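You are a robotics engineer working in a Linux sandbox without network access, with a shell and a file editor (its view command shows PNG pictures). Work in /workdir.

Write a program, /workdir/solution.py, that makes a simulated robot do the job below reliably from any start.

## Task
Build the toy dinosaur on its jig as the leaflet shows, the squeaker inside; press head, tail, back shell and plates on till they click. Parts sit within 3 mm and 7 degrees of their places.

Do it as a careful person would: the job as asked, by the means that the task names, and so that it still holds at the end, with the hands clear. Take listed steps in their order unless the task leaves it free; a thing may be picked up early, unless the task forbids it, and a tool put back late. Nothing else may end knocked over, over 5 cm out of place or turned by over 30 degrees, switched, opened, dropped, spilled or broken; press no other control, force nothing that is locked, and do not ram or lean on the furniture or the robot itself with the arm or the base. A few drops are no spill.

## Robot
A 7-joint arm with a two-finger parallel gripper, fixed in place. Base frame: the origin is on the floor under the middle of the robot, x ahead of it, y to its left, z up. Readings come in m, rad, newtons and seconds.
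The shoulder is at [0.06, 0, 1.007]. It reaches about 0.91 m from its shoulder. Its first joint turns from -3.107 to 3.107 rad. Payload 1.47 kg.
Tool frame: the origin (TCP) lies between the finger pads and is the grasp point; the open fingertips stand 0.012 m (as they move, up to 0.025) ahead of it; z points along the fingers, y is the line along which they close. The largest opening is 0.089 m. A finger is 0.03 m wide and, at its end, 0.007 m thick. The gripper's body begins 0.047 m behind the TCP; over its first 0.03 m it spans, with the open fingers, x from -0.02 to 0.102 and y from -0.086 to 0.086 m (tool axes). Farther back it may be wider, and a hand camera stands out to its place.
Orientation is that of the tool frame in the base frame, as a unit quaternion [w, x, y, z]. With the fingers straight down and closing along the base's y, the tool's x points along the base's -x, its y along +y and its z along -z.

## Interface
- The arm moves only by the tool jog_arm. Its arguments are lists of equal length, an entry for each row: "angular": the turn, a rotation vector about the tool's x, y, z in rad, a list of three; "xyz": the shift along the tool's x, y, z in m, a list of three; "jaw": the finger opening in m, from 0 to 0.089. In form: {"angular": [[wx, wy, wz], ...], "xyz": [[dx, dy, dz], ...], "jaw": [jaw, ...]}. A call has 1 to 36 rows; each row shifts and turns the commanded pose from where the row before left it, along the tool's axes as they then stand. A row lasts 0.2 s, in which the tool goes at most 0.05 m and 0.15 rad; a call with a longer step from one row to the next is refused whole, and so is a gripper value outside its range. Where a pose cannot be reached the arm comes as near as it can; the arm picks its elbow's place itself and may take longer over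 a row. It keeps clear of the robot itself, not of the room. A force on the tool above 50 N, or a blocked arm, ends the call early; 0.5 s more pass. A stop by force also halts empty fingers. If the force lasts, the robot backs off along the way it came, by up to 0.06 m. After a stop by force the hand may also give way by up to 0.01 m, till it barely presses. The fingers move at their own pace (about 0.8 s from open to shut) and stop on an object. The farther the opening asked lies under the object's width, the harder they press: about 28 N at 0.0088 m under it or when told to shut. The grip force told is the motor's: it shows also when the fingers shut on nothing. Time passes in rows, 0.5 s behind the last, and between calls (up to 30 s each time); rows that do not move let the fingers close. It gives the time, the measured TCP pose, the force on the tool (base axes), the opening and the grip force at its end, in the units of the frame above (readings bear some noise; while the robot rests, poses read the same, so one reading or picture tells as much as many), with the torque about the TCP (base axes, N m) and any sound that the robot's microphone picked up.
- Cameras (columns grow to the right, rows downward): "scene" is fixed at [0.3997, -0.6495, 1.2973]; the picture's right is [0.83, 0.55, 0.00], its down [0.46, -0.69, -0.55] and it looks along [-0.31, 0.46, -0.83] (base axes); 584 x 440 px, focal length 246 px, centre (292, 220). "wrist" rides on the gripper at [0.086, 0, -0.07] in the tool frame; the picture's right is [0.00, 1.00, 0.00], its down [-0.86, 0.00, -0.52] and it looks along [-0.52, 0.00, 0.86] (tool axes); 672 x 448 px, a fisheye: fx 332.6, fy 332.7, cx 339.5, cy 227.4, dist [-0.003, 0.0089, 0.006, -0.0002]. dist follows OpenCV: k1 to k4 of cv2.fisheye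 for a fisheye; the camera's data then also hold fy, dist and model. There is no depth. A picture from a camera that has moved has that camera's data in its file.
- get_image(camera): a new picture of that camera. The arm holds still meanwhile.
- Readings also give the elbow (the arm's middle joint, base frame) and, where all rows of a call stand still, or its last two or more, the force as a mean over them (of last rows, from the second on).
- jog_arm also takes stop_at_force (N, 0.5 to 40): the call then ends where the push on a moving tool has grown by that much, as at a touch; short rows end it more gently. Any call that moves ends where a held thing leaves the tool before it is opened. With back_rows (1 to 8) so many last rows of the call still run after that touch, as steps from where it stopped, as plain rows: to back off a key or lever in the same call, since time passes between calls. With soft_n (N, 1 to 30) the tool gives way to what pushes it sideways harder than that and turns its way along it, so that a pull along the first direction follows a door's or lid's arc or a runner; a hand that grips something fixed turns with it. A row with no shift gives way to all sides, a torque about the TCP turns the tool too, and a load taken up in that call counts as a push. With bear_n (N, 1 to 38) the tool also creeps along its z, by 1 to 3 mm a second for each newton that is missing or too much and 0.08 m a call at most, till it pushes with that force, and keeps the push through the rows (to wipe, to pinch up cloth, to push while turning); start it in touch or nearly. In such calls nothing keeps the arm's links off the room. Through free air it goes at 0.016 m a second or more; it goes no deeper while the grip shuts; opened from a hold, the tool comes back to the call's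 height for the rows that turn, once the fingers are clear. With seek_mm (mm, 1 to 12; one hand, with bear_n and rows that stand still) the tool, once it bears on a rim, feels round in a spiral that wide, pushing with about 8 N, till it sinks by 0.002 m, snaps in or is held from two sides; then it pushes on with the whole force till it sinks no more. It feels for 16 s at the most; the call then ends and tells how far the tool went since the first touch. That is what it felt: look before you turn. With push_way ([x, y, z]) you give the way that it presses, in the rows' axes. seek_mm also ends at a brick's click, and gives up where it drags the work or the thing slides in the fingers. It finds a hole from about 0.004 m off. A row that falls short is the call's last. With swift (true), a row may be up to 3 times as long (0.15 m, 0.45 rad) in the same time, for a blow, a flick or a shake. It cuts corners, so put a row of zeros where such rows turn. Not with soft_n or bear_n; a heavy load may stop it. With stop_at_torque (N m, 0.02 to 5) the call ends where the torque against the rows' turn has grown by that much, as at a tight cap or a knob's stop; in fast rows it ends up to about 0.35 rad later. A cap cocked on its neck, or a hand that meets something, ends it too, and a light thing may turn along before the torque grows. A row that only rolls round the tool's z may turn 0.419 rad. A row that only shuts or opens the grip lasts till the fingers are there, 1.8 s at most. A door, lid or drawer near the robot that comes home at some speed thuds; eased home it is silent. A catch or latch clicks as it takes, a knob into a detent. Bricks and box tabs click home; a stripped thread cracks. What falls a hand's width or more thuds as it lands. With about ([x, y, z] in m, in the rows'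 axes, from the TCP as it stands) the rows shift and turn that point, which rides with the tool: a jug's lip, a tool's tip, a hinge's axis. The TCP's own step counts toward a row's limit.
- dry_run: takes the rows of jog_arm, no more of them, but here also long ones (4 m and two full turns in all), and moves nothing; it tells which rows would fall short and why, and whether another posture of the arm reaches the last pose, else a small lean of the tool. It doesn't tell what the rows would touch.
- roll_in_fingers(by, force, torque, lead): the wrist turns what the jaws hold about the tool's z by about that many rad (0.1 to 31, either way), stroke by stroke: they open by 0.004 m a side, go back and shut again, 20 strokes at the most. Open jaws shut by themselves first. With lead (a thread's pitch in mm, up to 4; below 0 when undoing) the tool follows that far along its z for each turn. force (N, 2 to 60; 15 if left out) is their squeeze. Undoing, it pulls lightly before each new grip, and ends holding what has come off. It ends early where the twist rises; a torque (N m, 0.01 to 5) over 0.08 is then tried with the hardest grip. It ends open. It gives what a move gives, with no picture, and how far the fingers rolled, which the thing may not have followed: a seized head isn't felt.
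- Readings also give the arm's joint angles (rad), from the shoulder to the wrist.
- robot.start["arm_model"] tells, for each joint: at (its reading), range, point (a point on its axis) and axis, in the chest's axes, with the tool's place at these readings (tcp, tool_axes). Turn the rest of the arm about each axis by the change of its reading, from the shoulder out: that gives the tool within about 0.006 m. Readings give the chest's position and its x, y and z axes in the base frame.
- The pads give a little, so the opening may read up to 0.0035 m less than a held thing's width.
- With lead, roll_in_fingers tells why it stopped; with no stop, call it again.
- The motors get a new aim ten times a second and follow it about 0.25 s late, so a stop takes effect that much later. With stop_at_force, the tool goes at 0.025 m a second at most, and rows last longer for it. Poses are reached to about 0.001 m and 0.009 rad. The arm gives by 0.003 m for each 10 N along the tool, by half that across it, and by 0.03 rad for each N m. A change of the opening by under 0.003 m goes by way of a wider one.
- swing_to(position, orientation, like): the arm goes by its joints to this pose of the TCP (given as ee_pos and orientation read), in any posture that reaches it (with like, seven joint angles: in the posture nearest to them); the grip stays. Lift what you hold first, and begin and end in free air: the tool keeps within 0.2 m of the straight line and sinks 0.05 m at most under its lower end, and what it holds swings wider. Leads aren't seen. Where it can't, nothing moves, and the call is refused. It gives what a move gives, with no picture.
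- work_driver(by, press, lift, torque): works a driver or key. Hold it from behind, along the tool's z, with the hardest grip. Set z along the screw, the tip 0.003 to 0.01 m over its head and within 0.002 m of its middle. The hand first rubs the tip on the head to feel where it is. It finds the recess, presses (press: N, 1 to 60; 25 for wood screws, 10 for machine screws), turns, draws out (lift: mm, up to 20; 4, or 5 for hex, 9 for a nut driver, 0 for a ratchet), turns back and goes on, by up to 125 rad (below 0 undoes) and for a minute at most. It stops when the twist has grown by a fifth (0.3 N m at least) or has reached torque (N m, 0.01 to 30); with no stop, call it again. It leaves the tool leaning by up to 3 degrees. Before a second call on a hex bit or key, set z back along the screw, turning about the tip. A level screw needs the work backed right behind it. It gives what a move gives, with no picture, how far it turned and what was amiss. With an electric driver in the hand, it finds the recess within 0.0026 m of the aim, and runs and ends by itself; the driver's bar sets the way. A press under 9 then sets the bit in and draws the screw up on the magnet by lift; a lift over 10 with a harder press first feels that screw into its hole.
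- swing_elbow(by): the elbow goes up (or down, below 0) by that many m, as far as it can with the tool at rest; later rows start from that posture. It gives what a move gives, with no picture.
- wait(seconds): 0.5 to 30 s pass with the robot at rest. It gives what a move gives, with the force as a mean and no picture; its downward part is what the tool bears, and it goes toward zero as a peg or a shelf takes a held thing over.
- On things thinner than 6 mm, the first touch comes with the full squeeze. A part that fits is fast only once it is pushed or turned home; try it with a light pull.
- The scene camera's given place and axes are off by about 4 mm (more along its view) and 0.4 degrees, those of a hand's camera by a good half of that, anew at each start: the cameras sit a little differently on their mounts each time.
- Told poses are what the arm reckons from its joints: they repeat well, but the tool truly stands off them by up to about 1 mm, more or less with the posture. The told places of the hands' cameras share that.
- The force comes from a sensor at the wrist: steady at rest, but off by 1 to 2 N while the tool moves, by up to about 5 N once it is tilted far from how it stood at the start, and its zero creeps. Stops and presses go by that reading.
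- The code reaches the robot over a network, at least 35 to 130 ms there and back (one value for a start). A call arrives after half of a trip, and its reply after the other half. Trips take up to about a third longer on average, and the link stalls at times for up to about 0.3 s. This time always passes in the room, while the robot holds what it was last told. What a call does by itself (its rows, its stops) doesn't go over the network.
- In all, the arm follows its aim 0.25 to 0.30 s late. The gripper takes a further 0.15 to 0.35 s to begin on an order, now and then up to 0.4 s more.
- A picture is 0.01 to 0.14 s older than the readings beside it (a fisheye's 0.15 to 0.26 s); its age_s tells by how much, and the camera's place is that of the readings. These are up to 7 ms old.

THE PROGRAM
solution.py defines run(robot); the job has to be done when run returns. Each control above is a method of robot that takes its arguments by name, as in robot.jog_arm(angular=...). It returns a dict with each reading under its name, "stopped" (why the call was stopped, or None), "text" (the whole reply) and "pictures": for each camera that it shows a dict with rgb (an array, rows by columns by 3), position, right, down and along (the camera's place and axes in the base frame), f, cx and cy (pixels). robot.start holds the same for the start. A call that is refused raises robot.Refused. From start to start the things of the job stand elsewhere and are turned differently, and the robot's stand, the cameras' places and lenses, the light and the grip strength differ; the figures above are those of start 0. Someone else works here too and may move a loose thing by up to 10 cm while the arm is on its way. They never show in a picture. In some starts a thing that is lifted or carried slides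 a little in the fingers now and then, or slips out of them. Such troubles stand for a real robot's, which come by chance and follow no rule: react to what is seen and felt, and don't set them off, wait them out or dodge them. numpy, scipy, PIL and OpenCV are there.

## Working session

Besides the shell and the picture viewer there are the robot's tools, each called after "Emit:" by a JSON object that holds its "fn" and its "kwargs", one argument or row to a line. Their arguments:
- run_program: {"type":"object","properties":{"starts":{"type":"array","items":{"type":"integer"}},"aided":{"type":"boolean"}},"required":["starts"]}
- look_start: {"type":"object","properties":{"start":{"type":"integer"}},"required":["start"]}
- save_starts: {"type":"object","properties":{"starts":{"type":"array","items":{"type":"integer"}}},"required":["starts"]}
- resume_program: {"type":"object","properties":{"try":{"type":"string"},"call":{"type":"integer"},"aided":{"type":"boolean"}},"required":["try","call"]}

Start 0 reads:
time_s: 0.0
ee_pos: [0.1242, -0.4888, 1.0459]
orientation: [0.0, 0.001, 1.0, 0.0]
force: [0.0, 0.0, 0.0]
wrist_torque: [0.0, 0.0, 0.0]
finger_gap: 0.0888
finger_force: 0.1
joint angles: [-1.429, 0.045, -0.01, 1.761, 0.002, 1.335, 1.703]
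elbow: [0.069, -0.0651, 1.297]
chest position: [-0.0, -0.0001, 1.0071]
chest axes: [[1.0, 0.0, 0.0], [0.0, 1.0, 0.0], [0.0, 0.0, 1.0]]
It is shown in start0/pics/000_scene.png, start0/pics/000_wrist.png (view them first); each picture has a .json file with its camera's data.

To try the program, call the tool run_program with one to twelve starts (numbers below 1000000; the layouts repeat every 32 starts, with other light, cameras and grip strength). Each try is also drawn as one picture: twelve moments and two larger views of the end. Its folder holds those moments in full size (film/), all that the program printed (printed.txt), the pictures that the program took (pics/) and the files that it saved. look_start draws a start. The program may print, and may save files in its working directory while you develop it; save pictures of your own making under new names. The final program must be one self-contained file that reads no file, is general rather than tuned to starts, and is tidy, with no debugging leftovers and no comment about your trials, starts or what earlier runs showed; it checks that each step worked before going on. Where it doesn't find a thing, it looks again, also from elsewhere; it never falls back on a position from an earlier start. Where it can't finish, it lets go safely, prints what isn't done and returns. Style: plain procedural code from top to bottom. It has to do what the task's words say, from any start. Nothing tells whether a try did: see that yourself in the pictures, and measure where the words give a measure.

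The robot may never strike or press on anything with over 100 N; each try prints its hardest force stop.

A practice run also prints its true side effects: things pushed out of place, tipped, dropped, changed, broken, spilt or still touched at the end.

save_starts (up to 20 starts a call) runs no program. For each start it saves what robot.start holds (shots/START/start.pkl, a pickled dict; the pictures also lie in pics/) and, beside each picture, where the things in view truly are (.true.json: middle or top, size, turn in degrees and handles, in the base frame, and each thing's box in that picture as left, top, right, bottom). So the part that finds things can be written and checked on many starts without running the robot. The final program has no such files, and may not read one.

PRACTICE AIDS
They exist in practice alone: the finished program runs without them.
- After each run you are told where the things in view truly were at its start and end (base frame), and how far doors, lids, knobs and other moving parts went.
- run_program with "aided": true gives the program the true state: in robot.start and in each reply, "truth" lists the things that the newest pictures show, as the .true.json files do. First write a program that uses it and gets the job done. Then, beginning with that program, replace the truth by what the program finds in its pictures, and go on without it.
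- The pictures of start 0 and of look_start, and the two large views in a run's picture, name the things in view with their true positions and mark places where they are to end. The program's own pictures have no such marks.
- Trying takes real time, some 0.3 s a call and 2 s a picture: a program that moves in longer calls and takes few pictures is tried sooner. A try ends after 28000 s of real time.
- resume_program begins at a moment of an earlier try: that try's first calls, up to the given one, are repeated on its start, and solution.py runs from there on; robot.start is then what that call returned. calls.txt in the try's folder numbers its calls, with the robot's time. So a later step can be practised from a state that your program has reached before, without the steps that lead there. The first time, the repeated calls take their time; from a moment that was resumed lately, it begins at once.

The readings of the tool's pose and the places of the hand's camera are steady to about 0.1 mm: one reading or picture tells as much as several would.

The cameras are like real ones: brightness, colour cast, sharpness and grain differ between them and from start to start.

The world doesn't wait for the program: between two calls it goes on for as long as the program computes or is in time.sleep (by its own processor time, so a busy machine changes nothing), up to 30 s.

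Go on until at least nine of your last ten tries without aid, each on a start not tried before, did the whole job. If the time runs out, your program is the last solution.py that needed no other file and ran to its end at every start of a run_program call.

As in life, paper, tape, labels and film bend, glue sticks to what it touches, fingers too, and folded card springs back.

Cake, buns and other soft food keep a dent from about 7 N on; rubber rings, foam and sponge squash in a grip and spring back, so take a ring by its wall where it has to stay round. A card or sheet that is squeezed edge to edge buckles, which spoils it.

```bash
cd /workdir; ls -laR . | head -50; cat start0/pics/*.json; nproc; python3 -c "import cv2, scipy, numpy; print(cv2.__version__, scipy.__version__, numpy.__version__)"
```

```text
.:
total 16
drwxr-xr-x  4 agent agent 4096 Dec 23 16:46 .
drwxr-xr-x 22 root  root  4096 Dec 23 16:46 ..
drwxr-xr-x  2 agent agent 4096 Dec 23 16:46 pics
drwxr-xr-x  3 agent agent 4096 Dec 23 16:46 start0

./pics:
total 8
drwxr-xr-x 2 agent agent 4096 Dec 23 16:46 .
drwxr-xr-x 4 agent agent 4096 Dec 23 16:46 ..

./start0:
total 12
drwxr-xr-x 3 agent agent 4096 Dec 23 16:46 .
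drwxr-xr-x 4 agent agent 4096 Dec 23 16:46 ..
drwxr-xr-x 2 agent agent 4096 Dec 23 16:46 pics

./start0/pics:
total 848
drwxr-xr-x 2 agent agent   4096 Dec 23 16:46 .
drwxr-xr-x 3 agent agent   4096 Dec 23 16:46 ..
-rw-r--r-- 1 agent agent    198 Jan  1  1970 000_scene.json
-rw-r--r-- 1 agent agent 417418 Jan  1  1970 000_scene.png
-rw-r--r-- 1 agent agent    272 Jan  1  1970 000_wrist.json
-rw-r--r-- 1 agent agent 434037 Jan  1  1970 000_wrist.png
{"position": [0.3997, -0.6495, 1.2973], "right": [0.8328, 0.5535, 0.0], "down": [0.4608, -0.6933, -0.5541], "along": [-0.3067, 0.4615, -0.8324], "f": 246.3, "cx": 292.0, "cy": 220.0, "age_s": 0.071}{"position": [0.0389, -0.4896, 1.1156], "right": [0.0029, 1.0, 0.0002], "down": [0.8562, -0.0027, 0.5166], "along": [0.5166, -0.0013, -0.8562], "f": 332.6, "cx": 339.5, "cy": 227.4, "fy": 332.7, "dist": [-0.003, 0.0089, 0.006, -0.0002], "model": "fisheye", "age_s": 0.204}2
4.12.0 1.16.1 2.3.5
```

View /workdir/start0/pics/000_scene.png

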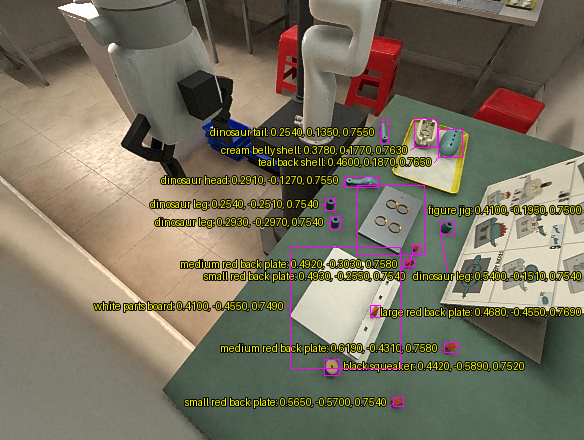

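View /workdir/start0/pics/000_wrist.png

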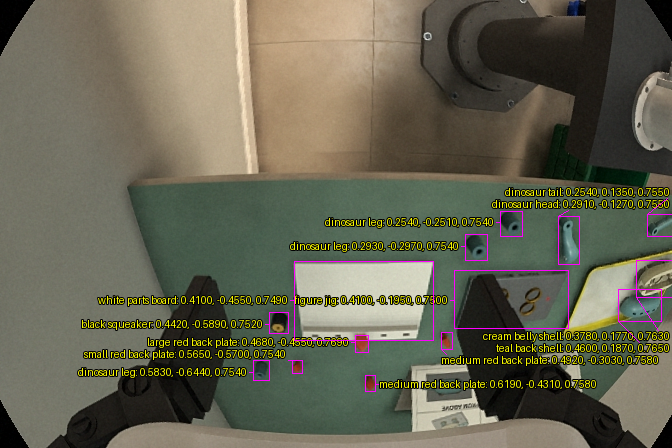

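Emit:
{"fn": "save_starts", "kwargs": {
  "starts": [0,1,2,3,4,5,6,7,8,9,10,11,12,13,14,15]
}}

```text
shots/0: start.pkl, pics/000_scene.true.json, pics/000_wrist.true.json
shots/1: start.pkl, pics/000_scene.true.json, pics/000_wrist.true.json
shots/2: start.pkl, pics/000_scene.true.json, pics/000_wrist.true.json
shots/3: start.pkl, pics/000_scene.true.json, pics/000_wrist.true.json
shots/4: start.pkl, pics/000_scene.true.json, pics/000_wrist.true.json
shots/5: start.pkl, pics/000_scene.true.json, pics/000_wrist.true.json
shots/6: start.pkl, pics/000_scene.true.json, pics/000_wrist.true.json
shots/7: start.pkl, pics/000_scene.true.json, pics/000_wrist.true.json
shots/8: start.pkl, pics/000_scene.true.json, pics/000_wrist.true.json
shots/9: start.pkl, pics/000_scene.true.json, pics/000_wrist.true.json
shots/10: start.pkl, pics/000_scene.true.json, pics/000_wrist.true.json
shots/11: start.pkl, pics/000_scene.true.json, pics/000_wrist.true.json
shots/12: start.pkl, pics/000_scene.true.json, pics/000_wrist.true.json
shots/13: start.pkl, pics/000_scene.true.json, pics/000_wrist.true.json
shots/14: start.pkl, pics/000_scene.true.json, pics/000_wrist.true.json
shots/15: start.pkl, pics/000_scene.true.json, pics/000_wrist.true.json
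```

Emit:
{"fn": "look_start", "kwargs": {
  "start": 1
}}

```text
time_s: 0.0
ee_pos: [0.4051, 0.348, 1.063]
orientation: [0.0, 0.0, 1.0, -0.001]
force: [0.0, 0.0, 0.0]
wrist_torque: [0.0, 0.0, 0.0]
finger_gap: 0.0887
finger_force: 0.0
joint angles: [0.764, 0.038, 0.026, 1.721, -0.002, 1.384, -2.351]
elbow: [0.1051, 0.0449, 1.2981]
chest position: [0.0, -0.0, 1.0071]
chest axes: [[1.0, 0.0, 0.0], [0.0, 1.0, 0.0], [0.0, 0.0, 1.0]]
pictures: runs/002_start1/pics/000_scene.png, runs/002_start1/pics/000_wrist.png
```

```bash
cd /workdir; ls -R shots/0 runs; cat shots/0/pics/000_scene.true.json; echo; python3 -c "
import pickle
s=pickle.load(open('shots/0/start.pkl','rb'))
for k,v in s.items():
    if k=='pictures':
        for c,p in v.items(): print(c,{a:(b if a!='rgb' else b.shape) for a,b in p.items()})
    else: print(k,':',v)
"
```

```text
runs:
002_start1

runs/002_start1:
pics

runs/002_start1/pics:
000_scene.json
000_scene.png
000_wrist.json
000_wrist.png

shots/0:
pics
start.pkl

shots/0/pics:
000_scene.json
000_scene.png
000_scene.true.json
000_wrist.json
000_wrist.png
000_wrist.true.json
{"time_s": 0.0, "things": [{"name": "figure jig", "centre": [0.41, -0.195, 0.75], "size": [0.19, 0.11, 0.02], "yaw": -90.0, "tilt": 0, "foot_top_z": [0.74, 0.76], "box": [357, 185, 424, 255]}, {"name": "cream belly shell", "centre": [0.378, 0.177, 0.763], "size": [0.126, 0.059, 0.038], "yaw": -81.0, "tilt": 0, "foot_top_z": [0.744, 0.782], "box": [414, 118, 437, 147]}, {"name": "dinosaur leg", "centre": [0.54, -0.151, 0.754], "size": [0.024, 0.024, 0.028], "yaw": 140.0, "tilt": 0, "foot_top_z": [0.74, 0.768], "box": [440, 221, 454, 234]}, {"name": "dinosaur leg", "centre": [0.293, -0.297, 0.754], "size": [0.024, 0.024, 0.028], "yaw": -76.0, "tilt": 0, "foot_top_z": [0.74, 0.768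], "box": [330, 216, 340, 229]}, {"name": "dinosaur leg", "centre": [0.583, -0.644, 0.754], "size": [0.024, 0.024, 0.028], "yaw": -153.0, "tilt": 0, "foot_top_z": [0.74, 0.768]}, {"name": "dinosaur leg", "centre": [0.254, -0.251, 0.754], "size": [0.024, 0.024, 0.028], "yaw": 8.0, "tilt": 0, "foot_top_z": [0.74, 0.768], "box": [325, 198, 335, 210]}, {"name": "black squeaker", "centre": [0.442, -0.589, 0.752], "size": [0.026, 0.026, 0.025], "yaw": 140.0, "tilt": 0, "foot_top_z": [0.74, 0.765], "box": [324, 359, 339, 375]}, {"name": "dinosaur head", "centre": [0.291, -0.127, 0.755], "size": [0.092, 0.028, 0.03], "yaw": -153.0, "tilt": 0, "foot_top_z": [0.74, 0.77], "box": [345, 176, 378, 187]}, {"name": "dinosaur tail", "centre": [0.254, 0.135, 0.755], "size": [0.097, 0.019, 0.03], "yaw": 116.0, "tilt": 0, "foot_top_z": [0.74, 0.77], "box": [381, 119, 388, 143]}, {"name": "teal back shell", "centre": [0.46, 0.187, 0.765], "size": [0.128, 0.059, 0.042], "yaw": -87.0, "tilt": 0, "foot_top_z": [0.744, 0.786], "box": [438, 129, 462, 157]}, {"name": "small red back plate", "centre": [0.493, -0.255, 0.754], "size": [0.016, 0.01, 0.029], "yaw": -90.0, "tilt": 0, "foot_top_z": [0.74, 0.769], "box": [412, 244, 420, 252]}, {"name": "medium red back plate", "centre": [0.492, -0.303, 0.758], "size": [0.019, 0.01, 0.036], "yaw": -144.0, "tilt": 0, "foot_top_z": [0.74, 0.776], "box": [404, 259, 414, 266]}, {"name": "large red back plate", "centre": [0.468, -0.455, 0.769], "size": [0.022, 0.01, 0.043], "yaw": -90.0, "tilt": 0, "foot_top_z": [0.748, 0.791], "box": [370, 305, 380, 317]}, {"name": "medium red back plate", "centre": [0.619, -0.431, 0.758], "size": [0.019, 0.01, 0.036], "yaw": -116.0, "tilt": 0, "foot_top_z": [0.74, 0.776], "box": [444, 342, 458, 352]}, {"name": "small red back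 plate", "centre": [0.565, -0.57, 0.754], "size": [0.016, 0.01, 0.029], "yaw": -137.0, "tilt": 0, "foot_top_z": [0.74, 0.769], "box": [393, 397, 403, 406]}, {"name": "white parts board", "centre": [0.41, -0.455, 0.749], "size": [0.2, 0.17, 0.018], "yaw": -90.0, "tilt": 0, "foot_top_z": [0.74, 0.758], "box": [290, 247, 400, 368]}]}
stopped : None
text : time_s: 0.0
ee_pos: [0.1242, -0.4888, 1.0459]
orientation: [0.0, 0.001, 1.0, 0.0]
force: [0.0, 0.0, 0.0]
wrist_torque: [0.0, 0.0, 0.0]
finger_gap: 0.0888
finger_force: 0.1
joint angles: [-1.429, 0.045, -0.01, 1.761, 0.002, 1.335, 1.703]
elbow: [0.069, -0.0651, 1.297]
chest position: [-0.0, -0.0001, 1.0071]
chest axes: [[1.0, 0.0, 0.0], [0.0, 1.0, 0.0], [0.0, 0.0, 1.0]]
time_s : 0.0
ee_pos : [0.1242, -0.4888, 1.0459]
orientation : [0.0, 0.001, 1.0, 0.0]
force : [0.0, 0.0, 0.0]
wrist_torque : [0.0, 0.0, 0.0]
finger_gap : 0.0888
finger_force : 0.1
joint angles : [-1.429, 0.045, -0.01, 1.761, 0.002, 1.335, 1.703]
elbow : [0.069, -0.0651, 1.297]
chest position : [-0.0, -0.0001, 1.0071]
chest axes : [[1.0, 0.0, 0.0], [0.0, 1.0, 0.0], [0.0, 0.0, 1.0]]
scene {'position': array([ 0.3997, -0.6495,  1.2973]), 'right': array([0.8328, 0.5535, 0.    ]), 'down': array([ 0.4608, -0.6933, -0.5541]), 'along': array([-0.3067,  0.4615, -0.8324]), 'f': 246.3, 'cx': 292.0, 'cy': 220.0, 'age_s': 0.071, 'rgb': (440, 584, 3)}
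wrist {'position': array([ 0.0389, -0.4896,  1.1156]), 'right': array([2.9e-03, 1.0e+00, 2.0e-04]), 'down': array([ 0.8562, -0.0027,  0.5166]), 'along': array([ 0.5166, -0.0013, -0.8562]), 'f': 332.6, 'cx': 339.5, 'cy': 227.4, 'fy': 332.7, 'dist': array([-0.003 ,  0.0089,  0.006 , -0.0002]), 'model': 'fisheye', 'age_s': 0.204, 'rgb': (448, 672, 3)}
arm_model : {'at': [-1.4296, 0.04573, -0.01082, 1.76086, 0.00087, 1.33518, 1.70257], 'range': [[-3.05433, 3.05433], [-2.02458, 2.05949], [-3.05433, 3.05433], [-0.05236, 3.15905], [-3.05433, 3.05433], [-1.65806, 3.10669], [-3.05433, 3.05433]], 'point': [[0.06, 0.0, 0.0], [0.06, 0.0, 0.0], [0.0619, -0.0133, 0.2927], [0.0687, -0.0653, 0.2903], [0.1143, -0.4134, 0.2857], [0.1143, -0.4134, 0.2857], [0.1242, -0.4887, 0.1886]], 'axis': [[0.0, 0.0, 1.0], [0.99, 0.1408, 0.0], [0.0064, -0.0453, 0.999], [0.9915, 0.13, -0.0005], [0.1263, -0.9641, -0.2336], [0.9915, 0.1298, 0.0004], [0.0004, 0.0002, -1.0]], 'slides': [False, False, False, False, False, False, False], 'tcp': [0.1243, -0.4887, 0.0388], 'tool_axes': [[-1.0, 0.0017, -0.0004], [0.0017, 1.0, 0.0002], [0.0004, 0.0002, -1.0]]}
```

View /workdir/runs/002_start1/pics/000_scene.png

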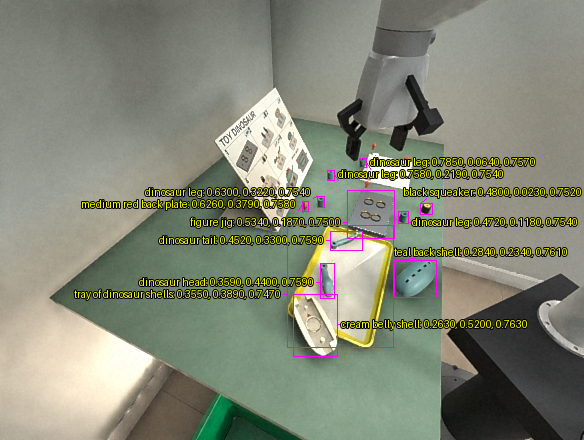

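View /workdir/runs/002_start1/pics/000_wrist.png

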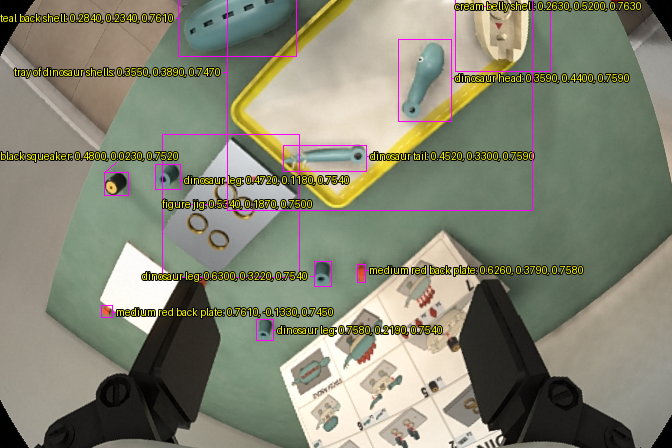

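Emit:
{"fn": "save_starts", "kwargs": {
  "starts": [16,17,18,19,20,21,22,23,24,25,26,27,28,29,30,31]
}}

```text
shots/16: start.pkl, pics/000_scene.true.json, pics/000_wrist.true.json
shots/17: start.pkl, pics/000_scene.true.json, pics/000_wrist.true.json
shots/18: start.pkl, pics/000_scene.true.json, pics/000_wrist.true.json
shots/19: start.pkl, pics/000_scene.true.json, pics/000_wrist.true.json
shots/20: start.pkl, pics/000_scene.true.json, pics/000_wrist.true.json
shots/21: start.pkl, pics/000_scene.true.json, pics/000_wrist.true.json
shots/22: start.pkl, pics/000_scene.true.json, pics/000_wrist.true.json
shots/23: start.pkl, pics/000_scene.true.json, pics/000_wrist.true.json
shots/24: start.pkl, pics/000_scene.true.json, pics/000_wrist.true.json
shots/25: start.pkl, pics/000_scene.true.json, pics/000_wrist.true.json
shots/26: start.pkl, pics/000_scene.true.json, pics/000_wrist.true.json
shots/27: start.pkl, pics/000_scene.true.json, pics/000_wrist.true.json
shots/28: start.pkl, pics/000_scene.true.json, pics/000_wrist.true.json
shots/29: start.pkl, pics/000_scene.true.json, pics/000_wrist.true.json
shots/30: start.pkl, pics/000_scene.true.json, pics/000_wrist.true.json
shots/31: start.pkl, pics/000_scene.true.json, pics/000_wrist.true.json
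```

```bash
cd /workdir; cat > truth.py <<'E'
import json,pickle,numpy as np
def things(s):
    out=[]
    for c in ('scene','wrist'):
        for t in json.load(open(f'shots/{s}/pics/000_{c}.true.json'))['things']:
            if not any(t['name']==o['name'] and t['centre']==o['centre'] for o in out): out.append(t)
    return out
E
python3 -c "
from truth import *
for s in range(12):
    st=pickle.load(open(f'shots/{s}/start.pkl','rb'))
    print('==',s,st['ee_pos'],st['pictures']['scene']['position'],st['pictures']['scene']['f'],st['pictures']['scene']['rgb'].shape, st['chest position'])
    for t in things(s): print('  ',t['name'],t['centre'],t['size'],t['yaw'],t['tilt'],t['foot_top_z'], [k for k in t if k not in ('name','centre','size','yaw','tilt','foot_top_z','box')])
"
```

```text
== 0 [0.1242, -0.4888, 1.0459] [ 0.3997 -0.6495  1.2973] 246.3 (440, 584, 3) [-0.0, -0.0001, 1.0071]
   figure jig [0.41, -0.195, 0.75] [0.19, 0.11, 0.02] -90.0 0 [0.74, 0.76] []
   cream belly shell [0.378, 0.177, 0.763] [0.126, 0.059, 0.038] -81.0 0 [0.744, 0.782] []
   dinosaur leg [0.54, -0.151, 0.754] [0.024, 0.024, 0.028] 140.0 0 [0.74, 0.768] []
   dinosaur leg [0.293, -0.297, 0.754] [0.024, 0.024, 0.028] -76.0 0 [0.74, 0.768] []
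   dinosaur leg [0.583, -0.644, 0.754] [0.024, 0.024, 0.028] -153.0 0 [0.74, 0.768] []
   dinosaur leg [0.254, -0.251, 0.754] [0.024, 0.024, 0.028] 8.0 0 [0.74, 0.768] []
   black squeaker [0.442, -0.589, 0.752] [0.026, 0.026, 0.025] 140.0 0 [0.74, 0.765] []
   dinosaur head [0.291, -0.127, 0.755] [0.092, 0.028, 0.03] -153.0 0 [0.74, 0.77] []
   dinosaur tail [0.254, 0.135, 0.755] [0.097, 0.019, 0.03] 116.0 0 [0.74, 0.77] []
   teal back shell [0.46, 0.187, 0.765] [0.128, 0.059, 0.042] -87.0 0 [0.744, 0.786] []
   small red back plate [0.493, -0.255, 0.754] [0.016, 0.01, 0.029] -90.0 0 [0.74, 0.769] []
   medium red back plate [0.492, -0.303, 0.758] [0.019, 0.01, 0.036] -144.0 0 [0.74, 0.776] []
   large red back plate [0.468, -0.455, 0.769] [0.022, 0.01, 0.043] -90.0 0 [0.748, 0.791] []
   medium red back plate [0.619, -0.431, 0.758] [0.019, 0.01, 0.036] -116.0 0 [0.74, 0.776] []
   small red back plate [0.565, -0.57, 0.754] [0.016, 0.01, 0.029] -137.0 0 [0.74, 0.769] []
   white parts board [0.41, -0.455, 0.749] [0.2, 0.17, 0.018] -90.0 0 [0.74, 0.758] []
== 1 [0.4051, 0.348, 1.063] [0.0508 0.6496 1.298 ] 262.3 (440, 584, 3) [0.0, -0.0, 1.0071]
   figure jig [0.534, 0.187, 0.75] [0.19, 0.11, 0.02] -45.0 0 [0.74, 0.76] []
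   cream belly shell [0.263, 0.52, 0.763] [0.126, 0.059, 0.038] -177.0 6 [0.738, 0.788] []
   dinosaur leg [0.63, 0.322, 0.754] [0.024, 0.024, 0.028] 19.0 0 [0.74, 0.768] []
   dinosaur leg [0.758, 0.219, 0.754] [0.024, 0.024, 0.028] 110.0 0 [0.74, 0.768] []
   dinosaur leg [0.472, 0.118, 0.754] [0.024, 0.024, 0.028] 139.0 0 [0.74, 0.768] []
   dinosaur leg [0.785, 0.064, 0.757] [0.024, 0.024, 0.028] -125.0 18 [0.739, 0.774] []
   black squeaker [0.48, 0.023, 0.752] [0.026, 0.026, 0.025] 19.0 0 [0.74, 0.765] []
   dinosaur head [0.359, 0.44, 0.759] [0.092, 0.028, 0.03] -18.0 0 [0.744, 0.774] []
   dinosaur tail [0.452, 0.33, 0.759] [0.097, 0.019, 0.03] -88.0 0 [0.744, 0.774] []
   teal back shell [0.284, 0.234, 0.761] [0.128, 0.059, 0.042] 105.0 0 [0.74, 0.782] []
   medium red back plate [0.626, 0.379, 0.758] [0.019, 0.01, 0.036] -176.0 0 [0.74, 0.776] []
   medium red back plate [0.761, -0.133, 0.745] [0.019, 0.01, 0.036] 45.0 90 [0.74, 0.75] []
   tray of dinosaur shells [0.355, 0.389, 0.747] [0.31, 0.19, 0.014] -46.0 0 [0.74, 0.754] []
== 2 [0.372, 0.1214, 1.0478] [0.3997 0.4994 1.2978] 217.5 (440, 584, 3) [-0.0002, 0.0, 1.007]
   figure jig [0.46, -0.045, 0.75] [0.19, 0.11, 0.02] -90.0 0 [0.74, 0.76] []
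   cream belly shell [0.437, 0.279, 0.763] [0.126, 0.059, 0.038] 161.0 0 [0.744, 0.782] []
   dinosaur leg [0.547, 0.022, 0.754] [0.024, 0.024, 0.028] -151.0 0 [0.74, 0.768] []
   dinosaur leg [0.352, -0.128, 0.754] [0.024, 0.024, 0.028] -90.0 0 [0.74, 0.768] []
   dinosaur leg [0.63, -0.508, 0.754] [0.024, 0.024, 0.028] -161.0 0 [0.74, 0.768] []
   dinosaur leg [0.557, -0.282, 0.757] [0.024, 0.024, 0.028] 141.0 18 [0.738, 0.775] []
   black squeaker [0.63, -0.23, 0.752] [0.026, 0.026, 0.025] 173.0 0 [0.74, 0.765] []
   dinosaur head [0.333, -0.017, 0.755] [0.092, 0.028, 0.03] 65.0 0 [0.74, 0.77] []
   dinosaur tail [0.623, 0.354, 0.755] [0.097, 0.019, 0.03] -37.0 0 [0.74, 0.77] []
   teal back shell [0.31, 0.127, 0.761] [0.128, 0.059, 0.042] -54.0 0 [0.74, 0.782] []
   small red back plate [0.429, -0.236, 0.76] [0.016, 0.01, 0.029] -177.0 0 [0.746, 0.775] []
   medium red back plate [0.572, -0.091, 0.758] [0.019, 0.01, 0.036] 145.0 0 [0.74, 0.776] []
   large red back plate [0.518, -0.305, 0.769] [0.022, 0.01, 0.043] -90.0 0 [0.748, 0.791] []
   medium red back plate [0.542, -0.376, 0.764] [0.019, 0.01, 0.036] -54.0 0 [0.746, 0.782] []
   small red back plate [0.561, -0.521, 0.754] [0.016, 0.01, 0.029] -35.0 0 [0.74, 0.769] []
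   tray of dinosaur shells [0.46, 0.245, 0.747] [0.31, 0.19, 0.014] -90.0 0 [0.74, 0.754] []
== 3 [0.4627, -0.0087, 1.0082] [0.3998 0.4996 1.2977] 195.7 (440, 584, 3) [0.0, -0.0001, 1.007]
   figure jig [0.363, 0.291, 0.75] [0.19, 0.11, 0.02] 133.0 0 [0.74, 0.76] []
   cream belly shell [0.055, 0.568, 0.763] [0.126, 0.059, 0.038] -108.0 0 [0.744, 0.782] []
   dinosaur leg [0.528, 0.099, 0.76] [0.024, 0.024, 0.028] -33.0 0 [0.746, 0.774] []
   dinosaur leg [0.56, 0.353, 0.754] [0.024, 0.024, 0.028] -42.0 0 [0.74, 0.768] []
   dinosaur leg [0.387, 0.39, 0.754] [0.024, 0.024, 0.028] 125.0 0 [0.74, 0.768] []
   dinosaur leg [0.469, 0.341, 0.754] [0.024, 0.024, 0.028] -69.0 0 [0.74, 0.768] []
   black squeaker [0.746, 0.005, 0.752] [0.026, 0.026, 0.025] -165.0 0 [0.74, 0.765] []
   dinosaur head [0.455, 0.509, 0.755] [0.092, 0.028, 0.03] 98.0 0 [0.74, 0.77] []
   dinosaur tail [0.365, 0.565, 0.755] [0.097, 0.019, 0.03] -94.0 0 [0.74, 0.77] []
   teal back shell [0.272, 0.663, 0.761] [0.128, 0.059, 0.042] 115.0 0 [0.74, 0.782] []
   small red back plate [0.496, 0.309, 0.754] [0.016, 0.01, 0.029] -148.0 0 [0.74, 0.769] []
   medium red back plate [0.639, 0.374, 0.758] [0.019, 0.01, 0.036] -109.0 0 [0.74, 0.776] []
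   large red back plate [0.617, 0.186, 0.769] [0.022, 0.01, 0.043] -45.0 0 [0.748, 0.791] []
   medium red back plate [0.776, 0.095, 0.758] [0.019, 0.01, 0.036] 177.0 0 [0.74, 0.776] []
   small red back plate [0.582, -0.043, 0.747] [0.016, 0.01, 0.029] -110.0 76 [0.736, 0.758] []
   white parts board [0.576, 0.145, 0.749] [0.2, 0.17, 0.018] -45.0 0 [0.74, 0.758] []
== 4 [0.4544, -0.0899, 0.9861] [ 0.0506 -0.4997  1.4573] 293.2 (440, 584, 3) [-0.0, -0.0, 1.0071]
   figure jig [0.389, -0.254, 0.75] [0.19, 0.11, 0.02] -178.0 0 [0.74, 0.76] []
   cream belly shell [0.339, 0.047, 0.763] [0.126, 0.059, 0.038] -100.0 0 [0.744, 0.782] []
   dinosaur leg [0.573, -0.17, 0.754] [0.024, 0.024, 0.028] 138.0 0 [0.74, 0.768] []
   dinosaur leg [0.381, -0.347, 0.754] [0.024, 0.024, 0.028] -139.0 0 [0.74, 0.768] []
   dinosaur leg [0.359, -0.617, 0.754] [0.024, 0.024, 0.028] 142.0 0 [0.74, 0.768] []
   dinosaur leg [0.556, -0.499, 0.757] [0.024, 0.024, 0.028] -52.0 20 [0.738, 0.776] []
   black squeaker [0.425, -0.46, 0.758] [0.026, 0.026, 0.025] -89.0 0 [0.746, 0.771] []
   dinosaur head [0.476, -0.023, 0.759] [0.092, 0.028, 0.03] 60.0 0 [0.744, 0.774] []
   dinosaur tail [0.583, -0.034, 0.755] [0.097, 0.019, 0.03] -89.0 0 [0.74, 0.77] []
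   teal back shell [0.484, 0.109, 0.765] [0.128, 0.059, 0.042] -107.0 0 [0.744, 0.786] []
   small red back plate [0.579, -0.226, 0.754] [0.016, 0.01, 0.029] -67.0 0 [0.74, 0.769] []
   medium red back plate [0.636, -0.414, 0.758] [0.019, 0.01, 0.036] -163.0 0 [0.74, 0.776] []
   large red back plate [0.518, -0.505, 0.769] [0.022, 0.01, 0.043] -90.0 0 [0.748, 0.791] []
   medium red back plate [0.456, -0.5, 0.764] [0.019, 0.01, 0.036] 32.0 0 [0.746, 0.782] []
   small red back plate [0.638, -0.626, 0.754] [0.016, 0.01, 0.029] 153.0 0 [0.74, 0.769] []
   tray of dinosaur shells [0.428, 0.057, 0.747] [0.31, 0.19, 0.014] -104.0 0 [0.74, 0.754] []
== 5 [0.4534, -0.0942, 1.0749] [0.3997 0.4994 1.4573] 279.2 (440, 584, 3) [0.0002, -0.0001, 1.0068]
   figure jig [0.428, 0.293, 0.75] [0.19, 0.11, 0.02] -45.0 0 [0.74, 0.76] []
   cream belly shell [0.174, 0.387, 0.763] [0.126, 0.059, 0.038] -106.0 5 [0.737, 0.788] []
   dinosaur leg [0.707, 0.218, 0.754] [0.024, 0.024, 0.028] 106.0 0 [0.74, 0.768] []
   dinosaur leg [0.652, 0.271, 0.754] [0.024, 0.024, 0.028] 137.0 0 [0.74, 0.768] []
   dinosaur leg [0.491, 0.369, 0.754] [0.024, 0.024, 0.028] 95.0 0 [0.74, 0.768] []
   dinosaur leg [0.552, 0.331, 0.754] [0.024, 0.024, 0.028] 31.0 0 [0.74, 0.768] []
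   black squeaker [0.67, 0.192, 0.755] [0.026, 0.026, 0.025] 36.0 14 [0.739, 0.77] []
   dinosaur head [0.35, 0.161, 0.755] [0.092, 0.028, 0.03] 156.0 0 [0.74, 0.77] []
   dinosaur tail [0.269, 0.235, 0.755] [0.097, 0.019, 0.03] 99.0 0 [0.74, 0.77] []
   teal back shell [0.177, 0.568, 0.765] [0.128, 0.059, 0.042] -43.0 0 [0.744, 0.786] []
   small red back plate [0.524, 0.213, 0.754] [0.016, 0.01, 0.029] -119.0 0 [0.74, 0.769] []
   medium red back plate [0.58, 0.267, 0.758] [0.019, 0.01, 0.036] 107.0 0 [0.74, 0.776] []
   large red back plate [0.653, 0.15, 0.769] [0.022, 0.01, 0.043] -45.0 0 [0.748, 0.791] []
   medium red back plate [0.713, -0.021, 0.758] [0.019, 0.01, 0.036] 138.0 0 [0.74, 0.776] []
   small red back plate [0.88, 0.093, 0.754] [0.016, 0.01, 0.029] -80.0 0 [0.74, 0.769] []
   white parts board [0.612, 0.109, 0.749] [0.2, 0.17, 0.018] -45.0 0 [0.74, 0.758] []
== 6 [0.4271, 0.12, 1.0574] [0.0505 0.4993 1.298 ] 269.9 (440, 584, 3) [0.0, -0.0, 1.0072]
   figure jig [0.502, -0.045, 0.75] [0.19, 0.11, 0.02] -172.0 0 [0.74, 0.76] []
   cream belly shell [0.351, 0.291, 0.762] [0.126, 0.059, 0.038] -110.0 5 [0.738, 0.785] []
   dinosaur leg [0.334, -0.46, 0.754] [0.024, 0.024, 0.028] 145.0 0 [0.74, 0.768] []
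   dinosaur leg [0.587, -0.4, 0.754] [0.024, 0.024, 0.028] -59.0 0 [0.74, 0.768] []
   dinosaur leg [0.487, -0.177, 0.754] [0.024, 0.024, 0.028] 18.0 0 [0.74, 0.768] []
   dinosaur leg [0.572, -0.346, 0.754] [0.024, 0.024, 0.028] -27.0 0 [0.74, 0.768] []
   black squeaker [0.478, -0.306, 0.758] [0.026, 0.026, 0.025] -170.0 0 [0.746, 0.771] []
   dinosaur head [0.32, -0.171, 0.755] [0.092, 0.028, 0.03] 134.0 0 [0.74, 0.77] []
   dinosaur tail [0.313, 0.135, 0.755] [0.097, 0.019, 0.03] -70.0 0 [0.74, 0.77] []
   teal back shell [0.614, 0.231, 0.761] [0.128, 0.059, 0.042] 96.0 0 [0.74, 0.782] []
   small red back plate [0.423, -0.203, 0.754] [0.016, 0.01, 0.029] 104.0 0 [0.74, 0.769] []
   medium red back plate [0.323, -0.28, 0.758] [0.019, 0.01, 0.036] -128.0 0 [0.74, 0.776] []
   large red back plate [0.518, -0.355, 0.769] [0.022, 0.01, 0.043] -90.0 0 [0.748, 0.791] []
   medium red back plate [0.395, -0.516, 0.758] [0.019, 0.01, 0.036] -133.0 0 [0.74, 0.776] []
   small red back plate [0.512, -0.537, 0.754] [0.016, 0.01, 0.029] 25.0 0 [0.74, 0.769] []
   tray of dinosaur shells [0.46, 0.195, 0.747] [0.31, 0.19, 0.014] -90.0 0 [0.74, 0.754] []
== 7 [0.4046, -0.3385, 1.0297] [ 0.0506 -0.4997  1.4578] 301.4 (440, 584, 3) [-0.0, 0.0, 1.007]
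   figure jig [0.46, -0.195, 0.75] [0.19, 0.11, 0.02] -90.0 0 [0.74, 0.76] []
   cream belly shell [0.347, -0.027, 0.762] [0.126, 0.059, 0.038] -173.0 4 [0.738, 0.785] []
   dinosaur leg [0.577, -0.316, 0.754] [0.024, 0.024, 0.028] -105.0 0 [0.74, 0.768] []
   dinosaur leg [0.606, -0.548, 0.754] [0.024, 0.024, 0.028] 104.0 0 [0.74, 0.768] []
   dinosaur leg [0.346, -0.288, 0.754] [0.024, 0.024, 0.028] 96.0 0 [0.74, 0.768] []
   dinosaur leg [0.45, -0.588, 0.754] [0.024, 0.024, 0.028] 59.0 0 [0.74, 0.768] []
   black squeaker [0.343, -0.134, 0.752] [0.026, 0.026, 0.025] -158.0 0 [0.74, 0.765] []
   dinosaur head [0.311, 0.075, 0.755] [0.092, 0.028, 0.03] -82.0 0 [0.74, 0.77] []
   dinosaur tail [0.653, 0.287, 0.755] [0.097, 0.019, 0.03] 122.0 0 [0.74, 0.77] []
   teal back shell [0.497, 0.021, 0.766] [0.128, 0.059, 0.042] -177.0 2 [0.743, 0.789] []
   small red back plate [0.562, -0.398, 0.754] [0.016, 0.01, 0.029] -90.0 0 [0.74, 0.769] []
   medium red back plate [0.528, -0.324, 0.758] [0.019, 0.01, 0.036] 151.0 0 [0.74, 0.776] []
   large red back plate [0.518, -0.455, 0.769] [0.022, 0.01, 0.043] -90.0 0 [0.748, 0.791] []
   medium red back plate [0.673, -0.587, 0.758] [0.019, 0.01, 0.036] -174.0 0 [0.74, 0.776] []
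   small red back plate [0.374, -0.633, 0.754] [0.016, 0.01, 0.029] 137.0 0 [0.74, 0.769] []
   white parts board [0.46, -0.455, 0.749] [0.2, 0.17, 0.018] -90.0 0 [0.74, 0.758] []
== 8 [0.3163, 0.3983, 1.0273] [0.3999 0.6494 1.4578] 234.6 (440, 584, 3) [0.0001, -0.0, 1.0072]
   figure jig [0.527, 0.307, 0.75] [0.19, 0.11, 0.02] -87.0 0 [0.74, 0.76] []
   cream belly shell [0.375, 0.219, 0.759] [0.126, 0.059, 0.038] 142.0 0 [0.74, 0.778] []
   dinosaur leg [0.635, -0.015, 0.751] [0.024, 0.024, 0.028] -46.0 92 [0.737, 0.766] []
   dinosaur leg [0.879, 0.005, 0.754] [0.024, 0.024, 0.028] -51.0 0 [0.74, 0.768] []
   dinosaur leg [0.551, 0.067, 0.751] [0.024, 0.024, 0.028] 135.0 93 [0.734, 0.769] []
   dinosaur leg [0.506, 0.101, 0.754] [0.024, 0.024, 0.028] 4.0 0 [0.74, 0.768] []
   black squeaker [0.649, -0.061, 0.752] [0.026, 0.026, 0.025] -49.0 0 [0.74, 0.765] []
   dinosaur head [0.274, 0.319, 0.755] [0.092, 0.028, 0.03] 176.0 0 [0.74, 0.77] []
   dinosaur tail [0.49, 0.551, 0.755] [0.097, 0.019, 0.03] 150.0 0 [0.74, 0.77] []
   teal back shell [0.211, 0.575, 0.765] [0.128, 0.059, 0.042] 84.0 0 [0.744, 0.786] []
   small red back plate [0.724, 0.267, 0.754] [0.016, 0.01, 0.029] 33.0 0 [0.74, 0.769] []
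   medium red back plate [0.67, 0.367, 0.758] [0.019, 0.01, 0.036] -77.0 0 [0.74, 0.776] []
   small red back plate [0.852, 0.168, 0.754] [0.016, 0.01, 0.029] -67.0 0 [0.74, 0.769] []
   tray of dinosaur shells [0.271, 0.54, 0.747] [0.31, 0.19, 0.014] -42.0 0 [0.74, 0.754] []
== 9 [0.4355, 0.3085, 0.9986] [ 0.2206 -0.4991  1.4576] 259.8 (440, 584, 3) [0.0, -0.0001, 1.0069]
   figure jig [0.481, 0.307, 0.75] [0.19, 0.11, 0.02] 89.0 0 [0.74, 0.76] []
   cream belly shell [0.092, 0.48, 0.759] [0.126, 0.059, 0.038] 136.0 0 [0.74, 0.778] []
   dinosaur leg [0.819, 0.005, 0.754] [0.024, 0.024, 0.028] -32.0 0 [0.74, 0.768] []
   dinosaur leg [0.732, 0.094, 0.76] [0.024, 0.024, 0.028] -116.0 0 [0.746, 0.774] []
   dinosaur leg [0.808, 0.239, 0.754] [0.024, 0.024, 0.028] 77.0 0 [0.74, 0.768] []
   dinosaur leg [0.68, -0.041, 0.754] [0.024, 0.024, 0.028] 141.0 0 [0.74, 0.768] []
   black squeaker [0.841, 0.141, 0.752] [0.026, 0.026, 0.025] -66.0 0 [0.74, 0.765] []
   dinosaur head [0.165, 0.543, 0.759] [0.092, 0.028, 0.03] -43.0 0 [0.744, 0.774] []
   dinosaur tail [0.457, 0.546, 0.755] [0.097, 0.019, 0.03] 86.0 0 [0.74, 0.77] []
   teal back shell [0.243, 0.609, 0.765] [0.128, 0.059, 0.042] -48.0 0 [0.744, 0.786] []
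   small red back plate [0.67, 0.337, 0.754] [0.016, 0.01, 0.029] -138.0 0 [0.74, 0.769] []
   medium red back plate [0.61, 0.232, 0.764] [0.019, 0.01, 0.036] -18.0 0 [0.746, 0.782] []
   large red back plate [0.688, 0.186, 0.769] [0.022, 0.01, 0.043] -45.0 0 [0.748, 0.791] []
   white parts board [0.647, 0.145, 0.749] [0.2, 0.17, 0.018] -45.0 0 [0.74, 0.758] []
   tray of dinosaur shells [0.258, 0.534, 0.747] [0.31, 0.19, 0.014] -45.0 0 [0.74, 0.754] []
   dinosaur leaflet [0.709, 0.538, 0.873] [0.42, 0.193, 0.265] -49.0 0 [0.74, 1.005] []
== 10 [0.4342, 0.1122, 1.0233] [0.2202 0.4997 1.2977] 195.7 (440, 584, 3) [-0.0002, 0.0001, 1.0069]
   figure jig [0.39, 0.246, 0.75] [0.19, 0.11, 0.02] -144.0 0 [0.74, 0.76] []
   cream belly shell [0.3, 0.486, 0.763] [0.126, 0.059, 0.038] 11.0 0 [0.744, 0.782] []
   dinosaur leg [0.766, 0.353, 0.754] [0.024, 0.024, 0.028] 63.0 0 [0.74, 0.768] []
   dinosaur leg [0.417, 0.11, 0.754] [0.024, 0.024, 0.028] -176.0 0 [0.74, 0.768] []
   dinosaur leg [0.54, 0.039, 0.757] [0.024, 0.024, 0.028] 141.0 18 [0.739, 0.774] []
   dinosaur leg [0.678, 0.205, 0.754] [0.024, 0.024, 0.028] 176.0 0 [0.74, 0.768] []
   black squeaker [0.69, 0.046, 0.752] [0.026, 0.026, 0.025] -89.0 0 [0.74, 0.765] []
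   dinosaur head [0.114, 0.41, 0.755] [0.092, 0.028, 0.03] -137.0 0 [0.74, 0.77] []
   dinosaur tail [0.168, 0.353, 0.755] [0.097, 0.019, 0.03] -83.0 0 [0.74, 0.77] []
   teal back shell [0.166, 0.601, 0.766] [0.128, 0.059, 0.042] 4.0 2 [0.743, 0.789] []
   small red back plate [0.739, 0.207, 0.754] [0.016, 0.01, 0.029] -59.0 0 [0.74, 0.769] []
   medium red back plate [0.592, 0.267, 0.758] [0.019, 0.01, 0.036] 45.0 0 [0.74, 0.776] []
   large red back plate [0.606, 0.192, 0.769] [0.022, 0.01, 0.043] -44.0 0 [0.748, 0.791] []
   medium red back plate [0.87, 0.205, 0.758] [0.019, 0.01, 0.036] 78.0 0 [0.74, 0.776] []
   small red back plate [0.658, 0.166, 0.76] [0.016, 0.01, 0.029] -133.0 0 [0.746, 0.775] []
   white parts board [0.565, 0.151, 0.749] [0.2, 0.17, 0.018] -44.0 0 [0.74, 0.758] []
== 11 [0.2426, 0.2647, 1.0294] [0.0504 0.6496 1.2978] 204.3 (440, 584, 3) [0.0, 0.0001, 1.007]
   figure jig [0.409, 0.225, 0.75] [0.19, 0.11, 0.02] 47.0 0 [0.74, 0.76] []
   cream belly shell [0.134, 0.64, 0.762] [0.126, 0.059, 0.038] 158.0 5 [0.738, 0.787] []
   dinosaur leg [0.462, 0.111, 0.754] [0.024, 0.024, 0.028] -92.0 0 [0.74, 0.768] []
   dinosaur leg [0.549, 0.265, 0.754] [0.024, 0.024, 0.028] 63.0 0 [0.74, 0.768] []
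   dinosaur leg [0.522, 0.49, 0.754] [0.024, 0.024, 0.028] 123.0 0 [0.74, 0.768] []
   dinosaur leg [0.529, 0.421, 0.754] [0.024, 0.024, 0.028] 140.0 0 [0.74, 0.768] []
   black squeaker [0.765, 0.006, 0.752] [0.026, 0.026, 0.025] 55.0 0 [0.74, 0.765] []
   dinosaur head [0.329, 0.511, 0.759] [0.092, 0.028, 0.03] 58.0 0 [0.744, 0.774] []
   dinosaur tail [0.168, 0.413, 0.755] [0.097, 0.019, 0.03] -6.0 0 [0.74, 0.77] []
   teal back shell [0.353, 0.652, 0.761] [0.128, 0.059, 0.042] -68.0 0 [0.74, 0.782] []
   small red back plate [0.711, 0.296, 0.754] [0.016, 0.01, 0.029] 175.0 0 [0.74, 0.769] []
   medium red back plate [0.656, 0.318, 0.758] [0.019, 0.01, 0.036] -106.0 0 [0.74, 0.776] []
   large red back plate [0.688, 0.186, 0.769] [0.022, 0.01, 0.043] -45.0 0 [0.748, 0.791] []
   medium red back plate [0.637, 0.141, 0.764] [0.019, 0.01, 0.036] 129.0 0 [0.746, 0.782] []
   small red back plate [0.7, 0.126, 0.76] [0.016, 0.01, 0.029] 76.0 0 [0.746, 0.775] []
   tray of dinosaur shells [0.258, 0.534, 0.747] [0.31, 0.19, 0.014] -45.0 0 [0.74, 0.754] []
```

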